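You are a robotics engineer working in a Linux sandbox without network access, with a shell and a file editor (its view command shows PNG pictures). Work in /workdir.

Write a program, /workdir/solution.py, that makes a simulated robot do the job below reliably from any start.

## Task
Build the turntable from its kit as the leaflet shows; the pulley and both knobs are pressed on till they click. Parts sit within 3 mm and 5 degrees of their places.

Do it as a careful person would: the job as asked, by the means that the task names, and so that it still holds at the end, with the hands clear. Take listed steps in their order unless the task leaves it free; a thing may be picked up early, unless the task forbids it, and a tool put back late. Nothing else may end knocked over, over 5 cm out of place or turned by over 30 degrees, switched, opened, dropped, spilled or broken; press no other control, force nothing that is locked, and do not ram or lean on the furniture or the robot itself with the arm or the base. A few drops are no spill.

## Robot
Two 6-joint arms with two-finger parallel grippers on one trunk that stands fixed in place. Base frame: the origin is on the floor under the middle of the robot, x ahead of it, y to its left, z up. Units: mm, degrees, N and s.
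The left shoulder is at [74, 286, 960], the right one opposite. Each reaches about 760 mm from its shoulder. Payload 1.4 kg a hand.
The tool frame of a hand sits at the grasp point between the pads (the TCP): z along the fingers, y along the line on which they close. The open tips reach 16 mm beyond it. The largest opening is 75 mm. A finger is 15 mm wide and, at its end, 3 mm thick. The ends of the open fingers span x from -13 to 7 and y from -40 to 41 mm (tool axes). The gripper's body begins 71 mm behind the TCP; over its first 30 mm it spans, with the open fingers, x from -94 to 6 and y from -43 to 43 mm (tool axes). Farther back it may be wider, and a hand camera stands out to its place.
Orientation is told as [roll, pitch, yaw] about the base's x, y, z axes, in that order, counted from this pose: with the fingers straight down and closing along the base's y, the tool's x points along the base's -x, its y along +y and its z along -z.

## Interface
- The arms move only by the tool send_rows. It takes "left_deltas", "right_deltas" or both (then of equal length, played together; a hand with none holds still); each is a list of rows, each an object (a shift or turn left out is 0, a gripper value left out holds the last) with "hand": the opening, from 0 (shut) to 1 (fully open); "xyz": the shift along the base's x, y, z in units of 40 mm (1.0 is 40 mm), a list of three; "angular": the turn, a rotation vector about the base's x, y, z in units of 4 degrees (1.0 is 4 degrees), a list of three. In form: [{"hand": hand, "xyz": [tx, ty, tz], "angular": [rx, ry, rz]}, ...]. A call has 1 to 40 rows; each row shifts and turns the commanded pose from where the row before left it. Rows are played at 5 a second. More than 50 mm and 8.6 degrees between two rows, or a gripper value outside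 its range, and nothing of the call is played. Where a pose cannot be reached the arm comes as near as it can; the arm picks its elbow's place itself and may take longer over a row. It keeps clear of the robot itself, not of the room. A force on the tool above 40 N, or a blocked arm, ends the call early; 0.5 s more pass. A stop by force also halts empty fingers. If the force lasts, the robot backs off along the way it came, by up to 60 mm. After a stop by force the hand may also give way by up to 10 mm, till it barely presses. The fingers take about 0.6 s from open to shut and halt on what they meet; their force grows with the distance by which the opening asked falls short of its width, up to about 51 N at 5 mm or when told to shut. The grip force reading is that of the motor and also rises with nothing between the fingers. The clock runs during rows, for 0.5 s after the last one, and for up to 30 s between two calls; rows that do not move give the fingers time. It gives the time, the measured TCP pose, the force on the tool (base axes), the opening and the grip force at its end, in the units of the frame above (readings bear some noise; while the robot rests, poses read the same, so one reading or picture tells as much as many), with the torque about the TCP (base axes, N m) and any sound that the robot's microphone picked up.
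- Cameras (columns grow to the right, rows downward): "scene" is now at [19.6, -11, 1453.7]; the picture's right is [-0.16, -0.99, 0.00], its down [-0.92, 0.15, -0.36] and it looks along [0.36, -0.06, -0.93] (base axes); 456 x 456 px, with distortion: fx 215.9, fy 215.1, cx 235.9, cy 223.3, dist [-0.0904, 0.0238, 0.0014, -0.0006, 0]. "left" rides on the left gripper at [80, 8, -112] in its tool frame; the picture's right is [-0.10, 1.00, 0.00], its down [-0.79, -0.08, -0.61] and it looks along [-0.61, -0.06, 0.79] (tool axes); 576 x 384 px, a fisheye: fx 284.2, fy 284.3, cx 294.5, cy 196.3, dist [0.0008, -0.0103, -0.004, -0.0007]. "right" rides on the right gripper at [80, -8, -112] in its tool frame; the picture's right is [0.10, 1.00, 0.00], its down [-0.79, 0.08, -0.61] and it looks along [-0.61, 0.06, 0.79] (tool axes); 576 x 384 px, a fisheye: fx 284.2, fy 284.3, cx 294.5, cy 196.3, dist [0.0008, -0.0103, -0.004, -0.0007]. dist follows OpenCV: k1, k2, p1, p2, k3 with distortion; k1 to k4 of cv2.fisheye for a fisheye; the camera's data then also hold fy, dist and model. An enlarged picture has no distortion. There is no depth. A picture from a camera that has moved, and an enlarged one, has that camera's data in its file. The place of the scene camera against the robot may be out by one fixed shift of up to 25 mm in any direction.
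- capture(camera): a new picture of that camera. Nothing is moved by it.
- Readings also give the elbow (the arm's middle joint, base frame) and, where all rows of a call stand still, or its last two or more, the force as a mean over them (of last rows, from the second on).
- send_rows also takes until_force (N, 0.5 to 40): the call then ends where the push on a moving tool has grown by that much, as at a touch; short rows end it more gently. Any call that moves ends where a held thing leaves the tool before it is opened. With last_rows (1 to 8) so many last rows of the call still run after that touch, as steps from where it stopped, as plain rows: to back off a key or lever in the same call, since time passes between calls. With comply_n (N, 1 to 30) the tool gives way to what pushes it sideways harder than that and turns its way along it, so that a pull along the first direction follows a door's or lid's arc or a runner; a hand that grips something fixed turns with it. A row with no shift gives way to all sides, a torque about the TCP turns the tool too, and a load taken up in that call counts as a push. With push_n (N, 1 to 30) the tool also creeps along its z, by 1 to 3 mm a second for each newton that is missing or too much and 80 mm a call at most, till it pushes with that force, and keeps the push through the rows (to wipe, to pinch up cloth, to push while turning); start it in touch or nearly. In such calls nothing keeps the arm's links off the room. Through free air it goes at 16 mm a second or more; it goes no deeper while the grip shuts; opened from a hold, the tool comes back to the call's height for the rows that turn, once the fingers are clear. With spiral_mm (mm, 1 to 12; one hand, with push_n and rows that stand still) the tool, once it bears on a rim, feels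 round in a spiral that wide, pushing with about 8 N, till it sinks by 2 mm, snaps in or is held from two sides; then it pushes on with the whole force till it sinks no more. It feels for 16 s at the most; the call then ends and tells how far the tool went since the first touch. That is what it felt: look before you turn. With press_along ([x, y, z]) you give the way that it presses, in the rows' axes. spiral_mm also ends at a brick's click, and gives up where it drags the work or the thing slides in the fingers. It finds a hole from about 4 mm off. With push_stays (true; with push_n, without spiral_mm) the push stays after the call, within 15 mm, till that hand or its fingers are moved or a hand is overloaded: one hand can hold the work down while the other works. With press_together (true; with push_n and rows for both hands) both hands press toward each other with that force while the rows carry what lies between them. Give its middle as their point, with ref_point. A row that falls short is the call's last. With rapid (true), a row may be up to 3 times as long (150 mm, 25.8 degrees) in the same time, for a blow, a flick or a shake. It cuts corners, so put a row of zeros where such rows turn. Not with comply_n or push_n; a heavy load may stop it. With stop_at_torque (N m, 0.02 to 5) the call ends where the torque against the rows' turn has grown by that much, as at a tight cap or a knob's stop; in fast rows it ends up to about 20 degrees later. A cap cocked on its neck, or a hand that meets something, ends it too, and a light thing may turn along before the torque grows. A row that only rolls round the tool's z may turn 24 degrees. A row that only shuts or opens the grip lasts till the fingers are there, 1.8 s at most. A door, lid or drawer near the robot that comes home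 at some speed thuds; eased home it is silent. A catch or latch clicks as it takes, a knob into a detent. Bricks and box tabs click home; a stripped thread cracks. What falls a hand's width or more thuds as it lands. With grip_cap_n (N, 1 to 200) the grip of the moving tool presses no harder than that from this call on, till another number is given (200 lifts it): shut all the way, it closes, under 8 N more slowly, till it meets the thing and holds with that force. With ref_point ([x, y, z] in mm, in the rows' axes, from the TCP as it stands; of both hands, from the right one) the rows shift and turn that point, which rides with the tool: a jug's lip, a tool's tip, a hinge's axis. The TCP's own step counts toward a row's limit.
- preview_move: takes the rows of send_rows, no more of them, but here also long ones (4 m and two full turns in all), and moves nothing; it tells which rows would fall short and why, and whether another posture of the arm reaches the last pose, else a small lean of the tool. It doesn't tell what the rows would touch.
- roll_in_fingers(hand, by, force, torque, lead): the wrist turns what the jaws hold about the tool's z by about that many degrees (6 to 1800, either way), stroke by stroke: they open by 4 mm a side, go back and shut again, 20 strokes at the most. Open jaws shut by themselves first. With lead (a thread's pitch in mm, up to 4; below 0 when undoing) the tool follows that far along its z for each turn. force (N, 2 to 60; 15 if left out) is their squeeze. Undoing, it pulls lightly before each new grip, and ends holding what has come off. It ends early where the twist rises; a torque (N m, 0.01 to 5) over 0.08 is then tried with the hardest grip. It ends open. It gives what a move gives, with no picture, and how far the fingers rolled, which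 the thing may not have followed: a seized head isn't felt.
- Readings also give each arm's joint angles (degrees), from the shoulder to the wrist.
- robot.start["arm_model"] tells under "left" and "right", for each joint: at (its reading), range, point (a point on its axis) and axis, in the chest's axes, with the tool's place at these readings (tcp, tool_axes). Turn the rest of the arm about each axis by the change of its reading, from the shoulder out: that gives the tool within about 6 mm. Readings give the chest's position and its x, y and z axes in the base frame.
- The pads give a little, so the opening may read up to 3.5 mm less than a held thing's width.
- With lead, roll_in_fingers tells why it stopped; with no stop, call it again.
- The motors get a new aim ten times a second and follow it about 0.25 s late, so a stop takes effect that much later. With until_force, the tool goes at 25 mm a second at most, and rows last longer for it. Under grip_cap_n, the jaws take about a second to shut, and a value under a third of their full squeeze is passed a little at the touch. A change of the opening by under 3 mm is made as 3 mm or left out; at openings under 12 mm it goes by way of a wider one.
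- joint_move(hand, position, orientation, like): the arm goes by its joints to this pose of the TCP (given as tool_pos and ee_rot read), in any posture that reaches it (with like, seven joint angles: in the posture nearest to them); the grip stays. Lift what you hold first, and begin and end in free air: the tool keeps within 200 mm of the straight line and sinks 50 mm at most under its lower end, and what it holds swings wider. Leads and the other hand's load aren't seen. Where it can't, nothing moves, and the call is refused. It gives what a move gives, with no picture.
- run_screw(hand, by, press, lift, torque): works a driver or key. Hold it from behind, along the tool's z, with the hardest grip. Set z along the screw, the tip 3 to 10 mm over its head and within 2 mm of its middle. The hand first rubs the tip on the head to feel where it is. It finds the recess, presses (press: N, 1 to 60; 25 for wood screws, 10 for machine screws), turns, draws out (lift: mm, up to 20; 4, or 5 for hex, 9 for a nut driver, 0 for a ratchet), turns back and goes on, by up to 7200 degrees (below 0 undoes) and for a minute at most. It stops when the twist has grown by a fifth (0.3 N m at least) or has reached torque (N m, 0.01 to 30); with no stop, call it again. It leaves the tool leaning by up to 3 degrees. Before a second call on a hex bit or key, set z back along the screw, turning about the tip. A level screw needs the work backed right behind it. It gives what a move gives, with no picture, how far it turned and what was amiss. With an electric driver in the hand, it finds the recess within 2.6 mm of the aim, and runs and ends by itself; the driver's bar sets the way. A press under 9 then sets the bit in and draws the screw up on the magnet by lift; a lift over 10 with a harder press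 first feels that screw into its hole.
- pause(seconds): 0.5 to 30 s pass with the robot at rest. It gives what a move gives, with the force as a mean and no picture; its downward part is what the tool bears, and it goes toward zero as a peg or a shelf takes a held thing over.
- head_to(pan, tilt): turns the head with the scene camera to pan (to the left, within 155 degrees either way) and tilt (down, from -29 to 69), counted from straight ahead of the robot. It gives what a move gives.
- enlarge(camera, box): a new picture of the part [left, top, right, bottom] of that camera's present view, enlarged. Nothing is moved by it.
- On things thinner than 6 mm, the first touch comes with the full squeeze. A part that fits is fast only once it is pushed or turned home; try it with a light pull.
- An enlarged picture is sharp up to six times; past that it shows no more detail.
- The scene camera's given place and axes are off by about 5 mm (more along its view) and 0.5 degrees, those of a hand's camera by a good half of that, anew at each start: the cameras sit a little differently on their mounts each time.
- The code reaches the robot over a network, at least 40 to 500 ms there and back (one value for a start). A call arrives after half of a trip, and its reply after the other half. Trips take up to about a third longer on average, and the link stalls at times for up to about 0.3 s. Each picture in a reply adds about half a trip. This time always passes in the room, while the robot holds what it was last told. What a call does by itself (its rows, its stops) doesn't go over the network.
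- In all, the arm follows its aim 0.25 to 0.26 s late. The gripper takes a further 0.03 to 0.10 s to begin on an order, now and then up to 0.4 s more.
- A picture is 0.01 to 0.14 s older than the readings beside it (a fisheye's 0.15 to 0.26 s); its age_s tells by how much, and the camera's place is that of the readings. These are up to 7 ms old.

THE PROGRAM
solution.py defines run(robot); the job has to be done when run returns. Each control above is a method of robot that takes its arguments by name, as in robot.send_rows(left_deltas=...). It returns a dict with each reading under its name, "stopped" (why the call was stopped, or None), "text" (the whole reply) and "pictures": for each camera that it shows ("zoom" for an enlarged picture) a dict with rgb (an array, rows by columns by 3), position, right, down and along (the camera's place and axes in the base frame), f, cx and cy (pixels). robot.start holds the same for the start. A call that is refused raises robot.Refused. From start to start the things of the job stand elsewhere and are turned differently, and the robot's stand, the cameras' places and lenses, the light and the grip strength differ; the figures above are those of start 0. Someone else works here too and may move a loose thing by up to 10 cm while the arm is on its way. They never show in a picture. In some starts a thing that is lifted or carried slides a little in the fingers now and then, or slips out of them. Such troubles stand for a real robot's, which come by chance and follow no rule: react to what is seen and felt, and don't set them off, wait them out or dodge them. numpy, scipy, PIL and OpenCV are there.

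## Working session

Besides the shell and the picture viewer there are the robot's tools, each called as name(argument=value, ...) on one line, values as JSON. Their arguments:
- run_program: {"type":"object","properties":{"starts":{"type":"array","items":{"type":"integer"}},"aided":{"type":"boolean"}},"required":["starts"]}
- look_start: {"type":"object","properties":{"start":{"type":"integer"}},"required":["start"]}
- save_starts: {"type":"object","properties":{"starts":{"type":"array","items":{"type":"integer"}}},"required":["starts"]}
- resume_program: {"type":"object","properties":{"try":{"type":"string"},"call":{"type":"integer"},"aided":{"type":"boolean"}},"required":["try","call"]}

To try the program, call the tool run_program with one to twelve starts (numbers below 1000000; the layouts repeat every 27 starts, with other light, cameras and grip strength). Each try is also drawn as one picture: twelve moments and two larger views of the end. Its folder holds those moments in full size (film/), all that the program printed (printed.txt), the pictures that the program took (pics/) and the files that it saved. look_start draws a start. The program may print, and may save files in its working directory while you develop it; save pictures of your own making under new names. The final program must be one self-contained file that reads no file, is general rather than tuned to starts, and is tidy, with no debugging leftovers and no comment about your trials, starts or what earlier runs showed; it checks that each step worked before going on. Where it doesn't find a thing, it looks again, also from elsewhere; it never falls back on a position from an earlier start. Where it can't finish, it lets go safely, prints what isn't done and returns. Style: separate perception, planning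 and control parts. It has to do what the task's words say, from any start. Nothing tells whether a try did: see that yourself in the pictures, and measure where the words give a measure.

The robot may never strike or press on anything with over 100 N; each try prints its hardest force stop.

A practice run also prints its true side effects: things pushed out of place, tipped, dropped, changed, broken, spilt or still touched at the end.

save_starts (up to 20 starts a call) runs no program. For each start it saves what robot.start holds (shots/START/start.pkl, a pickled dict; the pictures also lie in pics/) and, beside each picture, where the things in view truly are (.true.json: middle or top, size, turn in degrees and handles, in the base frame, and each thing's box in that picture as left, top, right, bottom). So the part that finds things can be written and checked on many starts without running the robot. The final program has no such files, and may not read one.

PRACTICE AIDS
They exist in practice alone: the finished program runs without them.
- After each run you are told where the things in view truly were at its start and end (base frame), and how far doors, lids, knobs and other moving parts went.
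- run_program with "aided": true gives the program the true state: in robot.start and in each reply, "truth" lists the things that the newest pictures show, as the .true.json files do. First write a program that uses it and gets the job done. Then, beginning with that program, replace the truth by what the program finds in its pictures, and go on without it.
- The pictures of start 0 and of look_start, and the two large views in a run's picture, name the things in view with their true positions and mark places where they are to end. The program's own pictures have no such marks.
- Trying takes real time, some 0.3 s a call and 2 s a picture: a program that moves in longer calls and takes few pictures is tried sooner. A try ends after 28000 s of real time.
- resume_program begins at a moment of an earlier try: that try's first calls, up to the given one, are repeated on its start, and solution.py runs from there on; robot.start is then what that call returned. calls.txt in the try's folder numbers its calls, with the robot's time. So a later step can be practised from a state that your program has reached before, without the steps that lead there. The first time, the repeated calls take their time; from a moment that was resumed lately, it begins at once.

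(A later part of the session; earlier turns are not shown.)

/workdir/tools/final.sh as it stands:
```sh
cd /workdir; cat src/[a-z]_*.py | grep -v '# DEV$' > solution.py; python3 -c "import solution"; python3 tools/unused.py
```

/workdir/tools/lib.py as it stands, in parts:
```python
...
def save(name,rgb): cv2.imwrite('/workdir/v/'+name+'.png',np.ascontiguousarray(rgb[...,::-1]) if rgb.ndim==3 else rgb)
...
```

```bash
cd /workdir && diff -rq src bak/src_033; sh tools/final.sh; wc -l solution.py; cp -r src bak/src_034; cp solution.py bak/solution_034.py; grep -n -i -E "DEV|debug|trial|start [0-9]|open\(|\.pkl|truth|imwrite|\.save" solution.py | head -20; df -h /workdir | tail -1
```

```text
2619 lines
2619 solution.py
/dev/vda        252G   18G   64G  23% /
```

run_program(starts=[150,151,152,153,154,155,156,157,158,159,161,162])

```text
start 150: the program ran to its end; ended at 1119 s after 644 calls; force stops 0; side effects: none; picture: runs/034_start150/film.png
truly, at the start (base frame, mm): turntable plinth middle [465.0, -50.0, 797.0], turned -90.0 degrees; brass bearing middle [538.0, -431.0, 774.0], turned -179.0 degrees; steel spindle middle [524.0, -231.0, 793.0], turned 5.0 degrees; spoked platter middle [395.0, 250.0, 766.0], turned -90.0 degrees; cork mat middle [637.0, 281.0, 766.0], turned -89.0 degrees; record weight middle [370.0, -417.0, 772.0], turned -91.0 degrees; blue motor middle [425.0, -352.0, 782.0], turned -2.0 degrees; idler wheel middle [489.0, -383.0, 764.0], turned -12.0 degrees; arm pillar middle [626.0, -61.0, 796.0], turned -13.0 degrees; arm rest middle [500.0, -320.0, 793.0], turned -90.0 degrees; tone arm middle [586.0, -353.0, 771.0], turned 0.0 degrees; counterweight ring middle [306.0, -256.0, 766.0], turned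 42.0 degrees; cream knob middle [309.0, -388.0, 767.0], turned 20.0 degrees; cream knob middle [344.0, -480.0, 767.0], turned -29.0 degrees; turntable kit board middle [485.0, -50.0, 766.0], turned -90.0 degrees
truly, at the end (base frame, mm): turntable plinth middle [465.0, -50.0, 797.0], turned -90.0 degrees; steel spindle middle [453.0, -15.0, 823.0], turned 34.0 degrees; spoked platter middle [453.0, -15.0, 822.0], turned -90.0 degrees; cork mat middle [453.0, -15.0, 836.0], turned -129.0 degrees; record weight middle [453.0, -15.0, 857.0], turned -31.0 degrees; blue motor middle [550.0, 60.0, 804.0], turned 8.0 degrees; idler wheel middle [525.0, 57.0, 822.0], turned 52.0 degrees; arm pillar middle [527.0, -157.0, 818.0], turned -33.0 degrees; arm rest middle [445.0, -158.0, 815.0], turned -90.0 degrees; tone arm middle [465.0, -164.0, 845.0], turned -90.0 degrees; counterweight ring middle [559.0, -158.0, 846.0], turned 11.0 degrees; brass pulley middle [550.0, 60.0, 823.0], turned -154.0 degrees; cream knob middle [373.0, 78.0, 809.0], turned 170.0 degrees; cream knob middle [373.0, -122.0, 809.0], turned 60.0 degrees
bearing: fitted
motor: fitted
spindle: fitted
pulley: fitted
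tone knob: fitted
volume knob: fitted
idler: the idler isn't where it was seen
idler: fitted
platter: fitted
mat: fitted
rest: fitted
pillar: fitted
tone arm: fitted
weight: fitted
ring: fitted
The turntable is built.

start 151: the program ran to its end; ended at 925 s after 699 calls; force stops 0; side effects: none; picture: runs/034_start151/film.png
truly, at the start (base frame, mm): turntable plinth middle [415.0, 50.0, 797.0], turned -90.0 degrees; brass bearing middle [342.0, -149.0, 774.0], turned -36.0 degrees; steel spindle middle [283.0, -275.0, 793.0], turned 140.0 degrees; spoked platter middle [345.0, 350.0, 766.0], turned -90.0 degrees; cork mat middle [578.0, 371.0, 766.0], turned -106.0 degrees; record weight middle [440.0, -312.0, 772.0], turned 75.0 degrees; blue motor middle [253.0, -44.0, 782.0], turned 108.0 degrees; idler wheel middle [384.0, -246.0, 764.0], turned 90.0 degrees; arm pillar middle [472.0, -177.0, 796.0], turned 86.0 degrees; arm rest middle [450.0, -220.0, 793.0], turned -90.0 degrees; tone arm middle [536.0, -253.0, 771.0], turned 0.0 degrees; counterweight ring middle [586.0, -306.0, 766.0], turned 100.0 degrees; brass pulley middle [590.0, -260.0, 767.0], turned -25.0 degrees; cream knob middle [313.0, -409.0, 762.0], turned 174.0 degrees; cream knob middle [593.0, -188.0, 767.0], turned -164.0 degrees; turntable kit board middle [435.0, 50.0, 766.0], turned -90.0 degrees
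truly, at the end (base frame, mm): turntable plinth middle [415.0, 50.0, 797.0], turned -90.0 degrees; steel spindle middle [402.0, 86.0, 823.0], turned 79.0 degrees; spoked platter middle [402.0, 86.0, 822.0], turned -90.0 degrees; cork mat middle [402.0, 85.0, 836.0], turned -176.0 degrees; record weight middle [402.0, 86.0, 857.0], turned 145.0 degrees; blue motor middle [500.0, 160.0, 804.0], turned 111.0 degrees; idler wheel middle [475.0, 157.0, 822.0], turned 153.0 degrees; arm pillar middle [477.0, -58.0, 818.0], turned 107.0 degrees; arm rest middle [395.0, -58.0, 815.0], turned -90.0 degrees; tone arm middle [413.0, -64.0, 845.0], turned -90.0 degrees; counterweight ring middle [507.0, -57.0, 846.0], turned 61.0 degrees; brass pulley middle [500.0, 160.0, 823.0], turned -15.0 degrees; cream knob middle [323.0, -22.0, 809.0], turned -13.0 degrees; cream knob middle [323.0, 178.0, 809.0], turned -135.0 degrees
bearing: fitted
motor: fitted
spindle: fitted
pulley: fitted
tone knob: fitted
volume knob: fitted
idler: the idler slipped out of the fingers
idler: fitted
platter: fitted
mat: fitted
rest: fitted
pillar: fitted
tone arm: fitted
weight: fitted
ring: fitted
The turntable is built.

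start 152: the program ran to its end; ended at 1230 s after 724 calls; force stops 0; side effects: none; picture: runs/034_start152/film.png
truly, at the start (base frame, mm): turntable plinth middle [495.0, 82.0, 797.0], turned 84.0 degrees; brass bearing middle [497.0, -231.0, 774.0], turned -132.0 degrees; steel spindle middle [581.0, -265.0, 793.0], turned 88.0 degrees; spoked platter middle [443.0, 408.0, 766.0], turned 172.0 degrees; cork mat middle [704.0, 400.0, 766.0], turned -176.0 degrees; record weight middle [367.0, -359.0, 772.0], turned -54.0 degrees; blue motor middle [673.0, -85.0, 782.0], turned -56.0 degrees; idler wheel middle [647.0, -394.0, 763.0], turned 81.0 degrees; arm pillar middle [395.0, -266.0, 796.0], turned 54.0 degrees; arm rest middle [550.0, -220.0, 793.0], turned -90.0 degrees; tone arm middle [636.0, -253.0, 771.0], turned 0.0 degrees; counterweight ring middle [358.0, -133.0, 766.0], turned 50.0 degrees; brass pulley middle [454.0, -162.0, 767.0], turned 103.0 degrees; cream knob middle [444.0, -354.0, 767.0], turned 37.0 degrees; cream knob middle [501.0, -285.0, 767.0], turned -30.0 degrees; turntable kit board middle [535.0, 50.0, 766.0], turned -90.0 degrees
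truly, at the end (base frame, mm): turntable plinth middle [495.0, 82.0, 797.0], turned 84.0 degrees; spoked platter middle [505.0, 47.0, 822.0], turned -96.0 degrees; cork mat middle [505.0, 46.0, 836.0], turned 138.0 degrees; record weight middle [505.0, 47.0, 857.0], turned -9.0 degrees; blue motor middle [401.0, -18.0, 804.0], turned -52.0 degrees; idler wheel middle [426.0, -18.0, 822.0], turned 148.0 degrees; arm pillar middle [445.0, 196.0, 818.0], turned 69.0 degrees; arm rest middle [526.0, 188.0, 815.0], turned -95.0 degrees; tone arm middle [508.0, 196.0, 845.0], turned 85.0 degrees; counterweight ring middle [414.0, 199.0, 846.0], turned 125.0 degrees; brass pulley middle [401.0, -18.0, 823.0], turned 87.0 degrees; cream knob middle [574.0, -54.0, 809.0], turned 42.0 degrees; cream knob middle [594.0, 145.0, 809.0], turned 24.0 degrees
bearing: fitted
motor: fitted
spindle: fitted
pulley: the pulley is no longer where it was
pulley: fitted
tone knob: fitted
volume knob: fitted
idler: fitted
platter: fitted
mat: fitted
rest: fitted
pillar: fitted
tone arm: fitted
weight: fitted
ring: fitted
The turntable is built.

start 153: the program ran to its end; ended at 1035 s after 687 calls; force stops 0; side effects: none; picture: runs/034_start153/film.png
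truly, at the start (base frame, mm): turntable plinth middle [465.0, -100.0, 797.0], turned -90.0 degrees; brass bearing middle [401.0, -444.0, 774.0], turned 60.0 degrees; steel spindle middle [373.0, -545.0, 784.0], turned 102.0 degrees; spoked platter middle [395.0, 200.0, 766.0], turned -90.0 degrees; cork mat middle [637.0, 192.0, 766.0], turned -43.0 degrees; record weight middle [308.0, -521.0, 772.0], turned 43.0 degrees; blue motor middle [384.0, -287.0, 782.0], turned 92.0 degrees; idler wheel middle [301.0, -276.0, 764.0], turned -25.0 degrees; arm pillar middle [719.0, -426.0, 764.0], turned -94.0 degrees; arm rest middle [500.0, -370.0, 793.0], turned -90.0 degrees; tone arm middle [586.0, -403.0, 771.0], turned 0.0 degrees; counterweight ring middle [471.0, -433.0, 766.0], turned -73.0 degrees; cream knob middle [453.0, -530.0, 767.0], turned -92.0 degrees; cream knob middle [409.0, -366.0, 767.0], turned -147.0 degrees; turntable kit board middle [485.0, -100.0, 766.0], turned -90.0 degrees
truly, at the end (base frame, mm): turntable plinth middle [465.0, -100.0, 797.0], turned -90.0 degrees; steel spindle middle [453.0, -65.0, 823.0], turned 169.0 degrees; spoked platter middle [453.0, -65.0, 822.0], turned -90.0 degrees; cork mat middle [453.0, -65.0, 836.0], turned -83.0 degrees; record weight middle [454.0, -65.0, 857.0], turned 94.0 degrees; blue motor middle [550.0, 9.0, 804.0], turned 101.0 degrees; idler wheel middle [525.0, 7.0, 822.0], turned -75.0 degrees; arm pillar middle [527.0, -208.0, 818.0], turned -50.0 degrees; arm rest middle [445.0, -208.0, 815.0], turned -90.0 degrees; tone arm middle [464.0, -214.0, 845.0], turned -90.0 degrees; counterweight ring middle [557.0, -208.0, 846.0], turned -83.0 degrees; brass pulley middle [550.0, 9.0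, 823.0], turned 124.0 degrees; cream knob middle [373.0, 28.0, 809.0], turned -2.0 degrees; cream knob middle [373.0, -172.0, 809.0], turned -177.0 degrees
bearing: fitted
motor: fitted
spindle: fitted
pulley: fitted
tone knob: fitted
volume knob: fitted
idler: fitted
platter: the platter slipped out of the fingers
platter: fitted
mat: fitted
rest: fitted
pillar: fitted
tone arm: fitted
weight: fitted
ring: fitted
The turntable is built.

start 154: the program ran to its end; ended at 904 s after 662 calls; force stops 0; side effects: none; picture: runs/034_start154/film.png
truly, at the start (base frame, mm): turntable plinth middle [411.0, -40.0, 797.0], turned -90.0 degrees; brass bearing middle [246.0, -213.0, 774.0], turned 9.0 degrees; steel spindle middle [588.0, -383.0, 793.0], turned -50.0 degrees; spoked platter middle [340.0, 240.0, 766.0], turned 20.0 degrees; cork mat middle [573.0, 292.0, 766.0], turned -103.0 degrees; record weight middle [362.0, -399.0, 772.0], turned 119.0 degrees; blue motor middle [533.0, -527.0, 766.0], turned -9.0 degrees; idler wheel middle [588.0, -303.0, 764.0], turned 77.0 degrees; arm pillar middle [561.0, 29.0, 796.0], turned -97.0 degrees; arm rest middle [444.0, -311.0, 793.0], turned -90.0 degrees; tone arm middle [530.0, -344.0, 771.0], turned 0.0 degrees; counterweight ring middle [295.0, -419.0, 766.0], turned 155.0 degrees; brass pulley middle [584.0, -136.0, 767.0], turned 97.0 degrees; cream knob middle [323.0, -473.0, 767.0], turned 35.0 degrees; cream knob middle [578.0, -196.0, 767.0], turned 18.0 degrees; turntable kit board middle [431.0, -41.0, 766.0], turned -90.0 degrees
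truly, at the end (base frame, mm): turntable plinth middle [411.0, -40.0, 797.0], turned -90.0 degrees; steel spindle middle [399.0, -5.0, 823.0], turned -2.0 degrees; spoked platter middle [399.0, -6.0, 822.0], turned -90.0 degrees; cork mat middle [399.0, -5.0, 836.0], turned -53.0 degrees; record weight middle [399.0, -5.0, 857.0], turned 179.0 degrees; blue motor middle [496.0, 69.0, 804.0], turned 85.0 degrees; idler wheel middle [471.0, 67.0, 822.0], turned 77.0 degrees; arm pillar middle [472.0, -149.0, 818.0], turned -127.0 degrees; arm rest middle [390.0, -148.0, 815.0], turned -90.0 degrees; tone arm middle [408.0, -154.0, 845.0], turned -90.0 degrees; counterweight ring middle [503.0, -148.0, 846.0], turned 114.0 degrees; brass pulley middle [496.0, 69.0, 823.0], turned 77.0 degrees; cream knob middle [319.0, 88.0, 809.0], turned 106.0 degrees; cream knob middle [318.0, -112.0, 809.0], turned 48.0 degrees
bearing: fitted
motor: fitted
spindle: fitted
pulley: fitted
tone knob: fitted
volume knob: fitted
idler: fitted
platter: fitted
mat: fitted
rest: fitted
pillar: fitted
tone arm: fitted
weight: fitted
ring: fitted
The turntable is built.

start 155: the program ran to its end; ended at 1100 s after 805 calls; force stops 0; side effects: none; picture: runs/034_start155/film.png
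truly, at the start (base frame, mm): turntable plinth middle [483.0, 136.0, 797.0], turned -97.0 degrees; brass bearing middle [437.0, -222.0, 774.0], turned 156.0 degrees; steel spindle middle [394.0, -333.0, 793.0], turned 98.0 degrees; spoked platter middle [395.0, 400.0, 766.0], turned -90.0 degrees; cork mat middle [637.0, 438.0, 766.0], turned -58.0 degrees; record weight middle [355.0, -250.0, 772.0], turned -90.0 degrees; blue motor middle [486.0, -327.0, 782.0], turned 165.0 degrees; idler wheel middle [286.0, -216.0, 761.0], turned -96.0 degrees; arm pillar middle [365.0, -108.0, 796.0], turned -170.0 degrees; arm rest middle [500.0, -170.0, 793.0], turned -90.0 degrees; tone arm middle [586.0, -203.0, 771.0], turned 0.0 degrees; counterweight ring middle [289.0, -270.0, 763.0], turned 109.0 degrees; brass pulley middle [318.0, -360.0, 758.0], turned 175.0 degrees; cream knob middle [286.0, -105.0, 763.0], turned 129.0 degrees; cream knob middle [684.0, -195.0, 763.0], turned 176.0 degrees; turntable kit board middle [485.0, 100.0, 766.0], turned -90.0 degrees
truly, at the end (base frame, mm): turntable plinth middle [483.0, 136.0, 797.0], turned -97.0 degrees; spoked platter middle [475.0, 171.0, 822.0], turned 172.0 degrees; cork mat middle [476.0, 171.0, 836.0], turned -86.0 degrees; record weight middle [476.0, 171.0, 857.0], turned -47.0 degrees; blue motor middle [581.0, 234.0, 804.0], turned -102.0 degrees; idler wheel middle [556.0, 234.0, 822.0], turned 35.0 degrees; arm pillar middle [531.0, 21.0, 818.0], turned -138.0 degrees; arm rest middle [449.0, 31.0, 815.0], turned -97.0 degrees; tone arm middle [468.0, 24.0, 845.0], turned -98.0 degrees; counterweight ring middle [561.0, 16.0, 846.0], turned -131.0 degrees; brass pulley middle [581.0, 234.0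, 823.0], turned -66.0 degrees; cream knob middle [408.0, 275.0, 809.0], turned -70.0 degrees; cream knob middle [382.0, 76.0, 809.0], turned -160.0 degrees
bearing: fitted
motor: fitted
spindle: fitted
pulley: fitted
tone knob: fitted
volume knob: fitted
idler: fitted
platter: fitted
mat: fitted
rest: fitted
pillar: fitted
tone arm: fitted
weight: fitted
ring: fitted
The turntable is built.

start 156: the program ran to its end; ended at 1404 s after 774 calls; force stops 0; side effects: none; picture: runs/034_start156/film.png
truly, at the start (base frame, mm): turntable plinth middle [392.0, 38.0, 797.0], turned -93.0 degrees; brass bearing middle [642.0, -158.0, 774.0], turned 150.0 degrees; steel spindle middle [331.0, -240.0, 770.0], turned -106.0 degrees; spoked platter middle [387.0, 369.0, 766.0], turned 178.0 degrees; cork mat middle [650.0, 302.0, 766.0], turned -120.0 degrees; record weight middle [496.0, -355.0, 772.0], turned 116.0 degrees; blue motor middle [359.0, -336.0, 782.0], turned 176.0 degrees; idler wheel middle [323.0, -445.0, 763.0], turned -30.0 degrees; arm pillar middle [631.0, -68.0, 796.0], turned -64.0 degrees; arm rest middle [500.0, -270.0, 793.0], turned -90.0 degrees; tone arm middle [586.0, -303.0, 771.0], turned 0.0 degrees; counterweight ring middle [561.0, -448.0, 762.0], turned 124.0 degrees; cream knob middle [511.0, -145.0, 767.0], turned 100.0 degrees; cream knob middle [302.0, -161.0, 767.0], turned 165.0 degrees; turntable kit board middle [485.0, 0.0, 766.0], turned -90.0 degrees
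truly, at the end (base frame, mm): turntable plinth middle [392.0, 38.0, 797.0], turned -93.0 degrees; steel spindle middle [383.0, 74.0, 823.0], turned 6.0 degrees; spoked platter middle [382.0, 74.0, 822.0], turned 178.0 degrees; cork mat middle [383.0, 74.0, 836.0], turned -163.0 degrees; record weight middle [383.0, 75.0, 857.0], turned 58.0 degrees; blue motor middle [482.0, 144.0, 804.0], turned 143.0 degrees; idler wheel middle [457.0, 143.0, 822.0], turned 64.0 degrees; arm pillar middle [450.0, -73.0, 818.0], turned -57.0 degrees; arm rest middle [367.0, -68.0, 815.0], turned -93.0 degrees; tone arm middle [386.0, -76.0, 845.0], turned -92.0 degrees; counterweight ring middle [479.0, -74.0, 846.0], turned 179.0 degrees; brass pulley middle [482.0, 144.0, 823.0], turned 30.0 degrees; cream knob middle [297.0, -29.0, 809.0], turned 167.0 degrees; cream knob middle [306.0, 170.0, 809.0], turned -58.0 degrees
bearing: fitted
motor: fitted
spindle: the spindle isn't where it was seen
spindle: fitted
pulley: fitted
tone knob: fitted
volume knob: fitted
idler: fitted
platter: the platter slipped out of the fingers
platter: fitted
mat: fitted
rest: fitted
pillar: fitted
tone arm: fitted
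weight: the weight slipped out of the fingers
weight: fitted
ring: fitted
The turntable is built.

start 157: the program ran to its end; ended at 1106 s after 727 calls; force stops 0; side effects: none; picture: runs/034_start157/film.png
truly, at the start (base frame, mm): turntable plinth middle [412.0, -4.0, 797.0], turned -90.0 degrees; brass bearing middle [582.0, -273.0, 774.0], turned -88.0 degrees; steel spindle middle [277.0, -166.0, 770.0], turned -100.0 degrees; spoked platter middle [341.0, 296.0, 766.0], turned -90.0 degrees; cork mat middle [552.0, 317.0, 766.0], turned 148.0 degrees; record weight middle [281.0, -369.0, 772.0], turned 82.0 degrees; blue motor middle [385.0, -403.0, 782.0], turned -121.0 degrees; idler wheel middle [612.0, -354.0, 764.0], turned 117.0 degrees; arm pillar middle [561.0, -93.0, 796.0], turned 118.0 degrees; arm rest middle [449.0, -274.0, 793.0], turned -90.0 degrees; tone arm middle [535.0, -306.0, 771.0], turned 0.0 degrees; counterweight ring middle [565.0, -146.0, 766.0], turned 30.0 degrees; brass pulley middle [248.0, -260.0, 767.0], turned -165.0 degrees; cream knob middle [304.0, -428.0, 767.0], turned -43.0 degrees; cream knob middle [369.0, -334.0, 767.0], turned 145.0 degrees; turntable kit board middle [432.0, -4.0, 766.0], turned -90.0 degrees
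truly, at the end (base frame, mm): turntable plinth middle [413.0, -4.0, 797.0], turned -90.0 degrees; steel spindle middle [400.0, 31.0, 823.0], turned -92.0 degrees; spoked platter middle [400.0, 31.0, 822.0], turned 180.0 degrees; cork mat middle [401.0, 31.0, 836.0], turned -122.0 degrees; record weight middle [401.0, 31.0, 857.0], turned 152.0 degrees; idler wheel middle [471.0, 103.0, 822.0], turned 137.0 degrees; arm pillar middle [475.0, -111.0, 818.0], turned 119.0 degrees; arm rest middle [393.0, -112.0, 815.0], turned -89.0 degrees; tone arm middle [411.0, -118.0, 845.0], turned -90.0 degrees; counterweight ring middle [505.0, -112.0, 846.0], turned 20.0 degrees; brass pulley middle [497.0, 106.0, 823.0], turned -85.0 degrees; cream knob middle [321.0, -76.0, 809.0], turned 37.0 degrees; cream knob middle [320.0, 124.0, 809.0], turned 104.0 degrees
bearing: the bearing isn't where it was seen
bearing: fitted
motor: fitted
spindle: the spindle isn't where it was seen
spindle: the spindle is no longer where it was
spindle: fitted
pulley: fitted
tone knob: fitted
volume knob: fitted
idler: fitted
platter: fitted
mat: fitted
rest: fitted
pillar: fitted
tone arm: fitted
weight: fitted
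ring: fitted
The turntable is built.

start 158: the program ran to its end; ended at 1285 s after 313 calls; force stops 0; side effects: none; picture: runs/034_start158/film.png
truly, at the start (base frame, mm): turntable plinth middle [455.0, 52.0, 797.0], turned -10.0 degrees; brass bearing middle [323.0, -423.0, 774.0], turned -130.0 degrees; steel spindle middle [456.0, -216.0, 793.0], turned 12.0 degrees; spoked platter middle [395.0, 300.0, 766.0], turned -90.0 degrees; cork mat middle [634.0, 329.0, 766.0], turned -13.0 degrees; record weight middle [447.0, -347.0, 772.0], turned -156.0 degrees; blue motor middle [313.0, -219.0, 782.0], turned -178.0 degrees; idler wheel middle [483.0, -153.0, 764.0], turned -29.0 degrees; arm pillar middle [439.0, -417.0, 796.0], turned 176.0 degrees; arm rest middle [500.0, -270.0, 793.0], turned -90.0 degrees; tone arm middle [586.0, -303.0, 771.0], turned 0.0 degrees; counterweight ring middle [335.0, -150.0, 766.0], turned -136.0 degrees; brass pulley middle [379.0, -434.0, 767.0], turned 130.0 degrees; cream knob middle [463.0, -285.0, 767.0], turned -98.0 degrees; cream knob middle [407.0, -159.0, 767.0], turned 118.0 degrees; turntable kit board middle [485.0, 0.0, 766.0], turned -90.0 degrees
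truly, at the end (base frame, mm): turntable plinth middle [455.0, 52.0, 797.0], turned -10.0 degrees; brass bearing middle [419.0, 46.0, 796.0], turned -160.0 degrees; steel spindle middle [456.0, -216.0, 793.0], turned 12.0 degrees; spoked platter middle [395.0, 300.0, 766.0], turned -90.0 degrees; cork mat middle [634.0, 329.0, 766.0], turned -13.0 degrees; record weight middle [447.0, -347.0, 772.0], turned -156.0 degrees; idler wheel middle [483.0, -153.0, 764.0], turned -29.0 degrees; arm pillar middle [439.0, -417.0, 796.0], turned 176.0 degrees; arm rest middle [500.0, -270.0, 793.0], turned -90.0 degrees; tone arm middle [586.0, -303.0, 771.0], turned 0.0 degrees; counterweight ring middle [335.0, -150.0, 766.0], turned -136.0 degrees; brass pulley middle [379.0, -434.0, 767.0], turned 130.0 degrees; cream knob middle [463.0, -285.0, 767.0], turned -98.0 degrees; cream knob middle [407.0, -159.0, 767.0], turned 118.0 degrees
bearing: fitted
motor: the motor slipped out of the fingers
motor: can't be found
Not done: motor, spindle, pulley, tone knob, volume knob, idler, platter, mat, rest, pillar, tone arm, weight, ring

start 159: the program ran to its end; ended at 1105 s after 713 calls; force stops 0; side effects: none; picture: runs/034_start159/film.png
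truly, at the start (base frame, mm): turntable plinth middle [515.0, 50.0, 797.0], turned -90.0 degrees; brass bearing middle [378.0, -375.0, 774.0], turned -137.0 degrees; steel spindle middle [369.0, -187.0, 793.0], turned -120.0 degrees; spoked platter middle [445.0, 350.0, 766.0], turned -90.0 degrees; cork mat middle [700.0, 382.0, 766.0], turned -140.0 degrees; record weight middle [339.0, -94.0, 771.0], turned 15.0 degrees; blue motor middle [486.0, -276.0, 782.0], turned 141.0 degrees; idler wheel middle [380.0, -285.0, 764.0], turned -150.0 degrees; arm pillar middle [371.0, -27.0, 796.0], turned -95.0 degrees; arm rest middle [550.0, -220.0, 793.0], turned -90.0 degrees; tone arm middle [636.0, -253.0, 771.0], turned 0.0 degrees; counterweight ring middle [430.0, -382.0, 766.0], turned -103.0 degrees; brass pulley middle [589.0, -189.0, 767.0], turned 108.0 degrees; cream knob middle [556.0, -399.0, 763.0], turned -76.0 degrees; cream knob middle [466.0, -141.0, 767.0], turned 49.0 degrees; turntable kit board middle [535.0, 50.0, 766.0], turned -90.0 degrees
truly, at the end (base frame, mm): turntable plinth middle [515.0, 50.0, 797.0], turned -90.0 degrees; spoked platter middle [503.0, 84.0, 822.0], turned 0.0 degrees; cork mat middle [504.0, 84.0, 836.0], turned -180.0 degrees; record weight middle [503.0, 84.0, 857.0], turned 124.0 degrees; blue motor middle [600.0, 160.0, 804.0], turned 112.0 degrees; idler wheel middle [575.0, 157.0, 822.0], turned -80.0 degrees; arm pillar middle [578.0, -58.0, 818.0], turned -75.0 degrees; arm rest middle [495.0, -58.0, 815.0], turned -90.0 degrees; tone arm middle [515.0, -63.0, 845.0], turned -90.0 degrees; counterweight ring middle [608.0, -57.0, 846.0], turned -93.0 degrees; brass pulley middle [600.0, 160.0, 823.0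], turned 138.0 degrees; cream knob middle [423.0, 178.0, 809.0], turned 61.0 degrees; cream knob middle [423.0, -22.0, 809.0], turned 60.0 degrees
bearing: fitted
motor: fitted
spindle: fitted
pulley: fitted
tone knob: fitted
volume knob: fitted
idler: fitted
platter: fitted
mat: fitted
rest: fitted
pillar: fitted
tone arm: fitted
weight: fitted
ring: fitted
The turntable is built.

start 161: the program ran to its end; ended at 1253 s after 743 calls; force stops 0; side effects: none; picture: runs/034_start161/film.png
truly, at the start (base frame, mm): turntable plinth middle [515.0, 100.0, 797.0], turned -90.0 degrees; brass bearing middle [355.0, -132.0, 774.0], turned 60.0 degrees; steel spindle middle [352.0, 161.0, 793.0], turned -165.0 degrees; spoked platter middle [445.0, 400.0, 766.0], turned -90.0 degrees; cork mat middle [660.0, 415.0, 766.0], turned -163.0 degrees; record weight middle [350.0, -7.0, 772.0], turned -7.0 degrees; blue motor middle [554.0, -268.0, 782.0], turned 160.0 degrees; idler wheel middle [501.0, -351.0, 761.0], turned 90.0 degrees; arm pillar middle [683.0, -124.0, 796.0], turned -171.0 degrees; arm rest middle [550.0, -170.0, 793.0], turned -90.0 degrees; tone arm middle [636.0, -203.0, 771.0], turned 0.0 degrees; counterweight ring middle [596.0, -349.0, 762.0], turned -16.0 degrees; cream knob middle [696.0, -252.0, 767.0], turned -87.0 degrees; cream knob middle [410.0, -290.0, 767.0], turned 132.0 degrees; turntable kit board middle [535.0, 100.0, 766.0], turned -90.0 degrees
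truly, at the end (base frame, mm): turntable plinth middle [515.0, 100.0, 797.0], turned -90.0 degrees; spoked platter middle [503.0, 134.0, 822.0], turned 1.0 degrees; cork mat middle [504.0, 134.0, 836.0], turned 158.0 degrees; record weight middle [504.0, 135.0, 857.0], turned -167.0 degrees; idler wheel middle [575.0, 207.0, 822.0], turned -123.0 degrees; arm pillar middle [577.0, -7.0, 818.0], turned 179.0 degrees; arm rest middle [495.0, -8.0, 815.0], turned -90.0 degrees; tone arm middle [515.0, -14.0, 845.0], turned -89.0 degrees; counterweight ring middle [608.0, -7.0, 846.0], turned 61.0 degrees; brass pulley middle [600.0, 210.0, 823.0], turned -47.0 degrees; cream knob middle [423.0, 28.0, 809.0], turned -37.0 degrees; cream knob middle [423.0, 228.0, 809.0], turned 152.0 degrees
bearing: fitted
motor: the motor isn't where it was seen
motor: fitted
spindle: fitted
pulley: fitted
tone knob: fitted
volume knob: fitted
idler: fitted
platter: fitted
mat: fitted
rest: fitted
pillar: fitted
tone arm: fitted
weight: fitted
ring: fitted
The turntable is built.

start 162: the program ran to its end; ended at 882 s after 640 calls; force stops 0; side effects: none; picture: runs/034_start162/film.png
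truly, at the start (base frame, mm): turntable plinth middle [415.0, -50.0, 797.0], turned -90.0 degrees; brass bearing middle [266.0, -79.0, 774.0], turned 109.0 degrees; steel spindle middle [363.0, -488.0, 793.0], turned -41.0 degrees; spoked platter middle [345.0, 250.0, 766.0], turned -90.0 degrees; cork mat middle [597.0, 272.0, 766.0], turned -176.0 degrees; record weight middle [303.0, -277.0, 772.0], turned 92.0 degrees; blue motor middle [593.0, -129.0, 782.0], turned 33.0 degrees; idler wheel middle [470.0, -474.0, 764.0], turned 28.0 degrees; arm pillar middle [358.0, -238.0, 796.0], turned 12.0 degrees; arm rest middle [450.0, -320.0, 793.0], turned -90.0 degrees; tone arm middle [536.0, -353.0, 771.0], turned 0.0 degrees; counterweight ring middle [591.0, -256.0, 766.0], turned 155.0 degrees; brass pulley middle [409.0, -369.0, 767.0], turned -46.0 degrees; cream knob middle [251.0, -184.0, 767.0], turned -123.0 degrees; cream knob middle [488.0, -344.0, 767.0], turned -62.0 degrees; turntable kit board middle [435.0, -50.0, 766.0], turned -90.0 degrees
truly, at the end (base frame, mm): turntable plinth middle [415.0, -50.0, 797.0], turned -90.0 degrees; steel spindle middle [402.0, -16.0, 823.0], turned -9.0 degrees; spoked platter middle [402.0, -16.0, 822.0], turned 180.0 degrees; cork mat middle [403.0, -16.0, 836.0], turned 144.0 degrees; record weight middle [403.0, -16.0, 857.0], turned 72.0 degrees; blue motor middle [500.0, 60.0, 804.0], turned 33.0 degrees; idler wheel middle [474.0, 57.0, 822.0], turned 88.0 degrees; arm pillar middle [477.0, -158.0, 818.0], turned 2.0 degrees; arm rest middle [395.0, -158.0, 815.0], turned -90.0 degrees; tone arm middle [414.0, -163.0, 845.0], turned -90.0 degrees; counterweight ring middle [508.0, -157.0, 846.0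], turned 144.0 degrees; brass pulley middle [500.0, 60.0, 823.0], turned -67.0 degrees; cream knob middle [323.0, 78.0, 809.0], turned 167.0 degrees; cream knob middle [323.0, -122.0, 809.0], turned -32.0 degrees
bearing: fitted
motor: fitted
spindle: fitted
pulley: fitted
tone knob: fitted
volume knob: fitted
idler: fitted
platter: fitted
mat: fitted
rest: fitted
pillar: fitted
tone arm: fitted
weight: fitted
ring: the ring isn't where it was seen
ring: fitted
The turntable is built.
```

View /workdir/runs/034_start158/film.png

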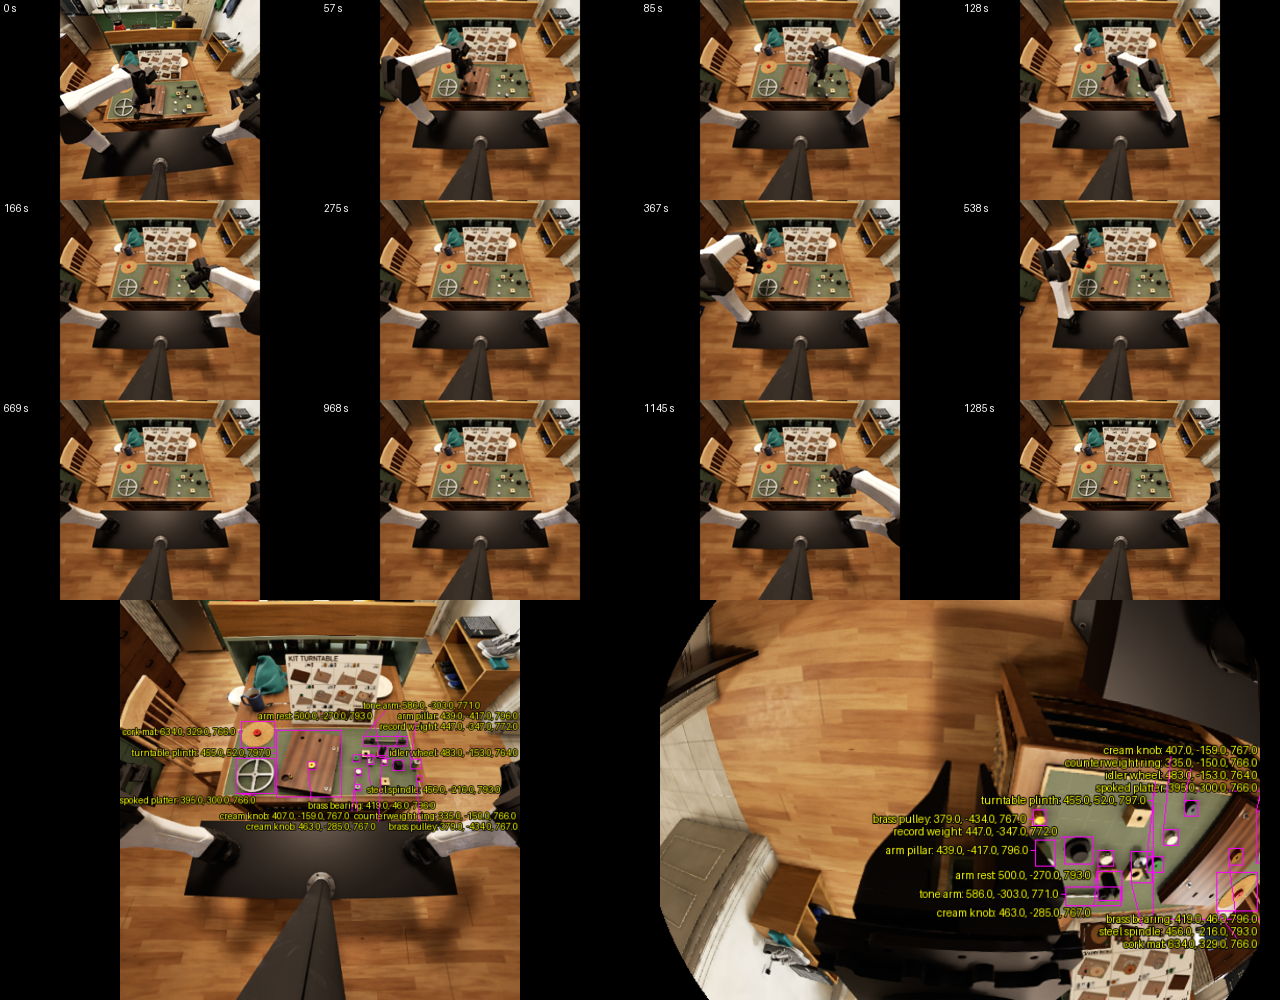

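```bash
cd /workdir; ls runs/034_start158; ls runs/034_start158/film; ls runs/034_start158/pics | grep png | wc -l; grep -n -i -E "left the|thud|slip|sound|heard" runs/034_start158/calls.txt | cut -c1-260 | head; sed -n 1,3p runs/034_start158/calls.txt | cut -c1-300
```

```text
calls.txt
film
film.png
pics
printed.txt
solution.py
00_0s.png
01_57s.png
02_85s.png
03_128s.png
04_166s.png
05_275s.png
06_367s.png
07_538s.png
08_669s.png
09_968s.png
10_1145s.png
11_1285s.png
181
1 5.5 s send_rows
2 7.2 s send_rows
3 8.7 s head_to
```

```bash
cd /workdir && sed -n 60,125p runs/034_start158/calls.txt | tr '\n' ';' | cut -c1-1800; echo; ls runs/034_start158/pics | grep png | tr '\n' ' ' | sed 's/.png//g' | cut -c1-2200; python -c "
from PIL import Image
print(Image.open('runs/034_start158/film/11_1285s.png').size)"
```

```text
60 126.3 s enlarge;61 128.4 s send_rows;62 130.2 s send_rows;63 132.1 s send_rows;64 132.4 s capture;65 133.3 s enlarge;66 135.1 s send_rows;67 136.7 s send_rows;68 138.8 s send_rows;69 139.1 s capture;70 140.0 s enlarge;71 148.4 s send_rows;72 148.7 s capture;73 149.6 s enlarge;74 153.1 s send_rows;75 153.4 s capture;76 154.6 s enlarge;77 156.8 s send_rows;78 157.1 s capture;79 158.1 s enlarge;80 160.3 s send_rows;81 162.5 s send_rows;82 163.0 s capture;83 163.9 s enlarge;84 166.0 s send_rows;85 167.8 s pause;86 169.4 s send_rows;87 175.1 s send_rows;88 176.4 s head_to;89 176.7 s capture;90 177.3 s enlarge;91 177.8 s enlarge;92 178.3 s enlarge;93 178.8 s enlarge;94 179.3 s enlarge;95 179.8 s enlarge;96 180.3 s enlarge;97 180.8 s enlarge;98 181.3 s enlarge;99 181.8 s enlarge;100 213.2 s send_rows;101 213.5 s capture;102 214.3 s enlarge;103 229.8 s send_rows;104 232.1 s send_rows;105 232.4 s capture;106 233.3 s enlarge;107 247.3 s send_rows;108 256.2 s send_rows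;109 257.9 s send_rows;110 258.2 s capture;111 259.4 s enlarge;112 275.1 s send_rows;113 276.4 s send_rows;114 283.7 s send_rows;115 284.0 s capture;116 284.9 s enlarge;117 301.4 s send_rows;118 305.9 s send_rows;119 306.2 s capture;120 307.0 s enlarge;121 322.1 s send_rows;122 326.6 s send_rows;123 326.9 s capture;124 327.8 s enlarge;125 342.4 s send_rows;

000_left 000_right 000_scene 005_scene 006_zoom 007_zoom 008_zoom 009_zoom 010_zoom 011_zoom 012_zoom 013_zoom 014_zoom 015_zoom 019_left 020_zoom 021_left 024_left 025_zoom 026_left 029_left 034_right 035_zoom 036_right 039_right 040_zoom 041_right 044_right 047_right 048_zoom 050_right 051_zoom 054_right 055_zoom 059_right 060_zoom 063_right 065_right 066_zoom 067_zoom 070_right 071_zoom 073_right 074_zoom 079_right 080_zoom 085_right 086_zoom 089_right 090_zoom 092_right 093_zoom 096_right 097_zoom 100_right 101_zoom 109_scene 110_zoom 111_zoom 112_zoom 113_zoom 114_zoom 115_zoom 116_zoom 117_zoom 118_zoom 119_zoom 122_right 123_zoom 127_right 128_zoom 133_left 134_zoom 139_right 140_zoom 144_right 145_zoom 149_right 150_zoom 154_left 155_zoom 158_left 159_zoom 162_right 164_zoom 168_left 169_zoom 171_left 172_zoom 176_right 177_zoom 179_right 180_zoom 183_right 184_zoom 187_left 188_zoom 192_left 193_zoom 196_left 197_zoom 200_left 201_zoom 204_right 205_zoom 209_left 210_zoom 214_right 215_zoom 217_right 218_zoom 221_left 223_zoom 226_right 227_zoom 231_left 232_zoom 235_right 236_zoom 239_right 240_zoom 242_right 243_zoom 246_left 247_zoom 251_right 252_zoom 255_left 256_zoom 260_right 261_zoom 264_right 265_zoom 269_right 270_zoom 273_left 274_zoom 276_left 277_zoom 281_right 282_zoom 285_left 286_zoom 288_left 289_zoom 293_right 294_zoom 296_right 297_zoom 299_right 300_zoom 304_left 305_zoom 308_left 309_zoom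 312_left 313_zoom 315_left 316_zoom 320_right 321_zoom 324_left 325_zoom 328_right 329_zoom 332_right 333_zoom 336_left 337_zoom 340_right 341_zoom 344_left 345_zoom 349_right 350_zoom 352_right 353_zoom 355_right 356_zoom 359_left 360_zoom 
(640, 400)
```

```bash
cd /workdir && python -c "
from PIL import Image
d='runs/034_start158/pics/'
ims=[Image.open(d+n+'.png').convert('RGB') for n in ['110_zoom','100_right','101_zoom']]
print([i.size for i in ims])
W=Image.new('RGB',(1500,912))
W.paste(ims[0].resize((912,int(912*ims[0].size[1]/ims[0].size[0]))),(0,0))
W.paste(ims[1],(920,0))
W.paste(ims[2].resize((500,int(500*ims[2].size[1]/ims[2].size[0]))),(920,390))
W.save('v/a.png')
ims=[Image.open(d+'%03d_zoom.png'%n).convert('RGB') for n in range(110,120)]
print([i.size for i in ims])
W=Image.new('RGB',(1600,1200))
for k,i in enumerate(ims):
    W.paste(i.resize((400,400)),(400*(k%4),400*(k//4)))
W.save('v/b.png')
"
```

```text
[(456, 456), (576, 384), (576, 576)]
[(456, 456), (456, 456), (456, 456), (456, 456), (456, 456), (456, 456), (456, 456), (456, 456), (456, 456), (456, 456)]
```

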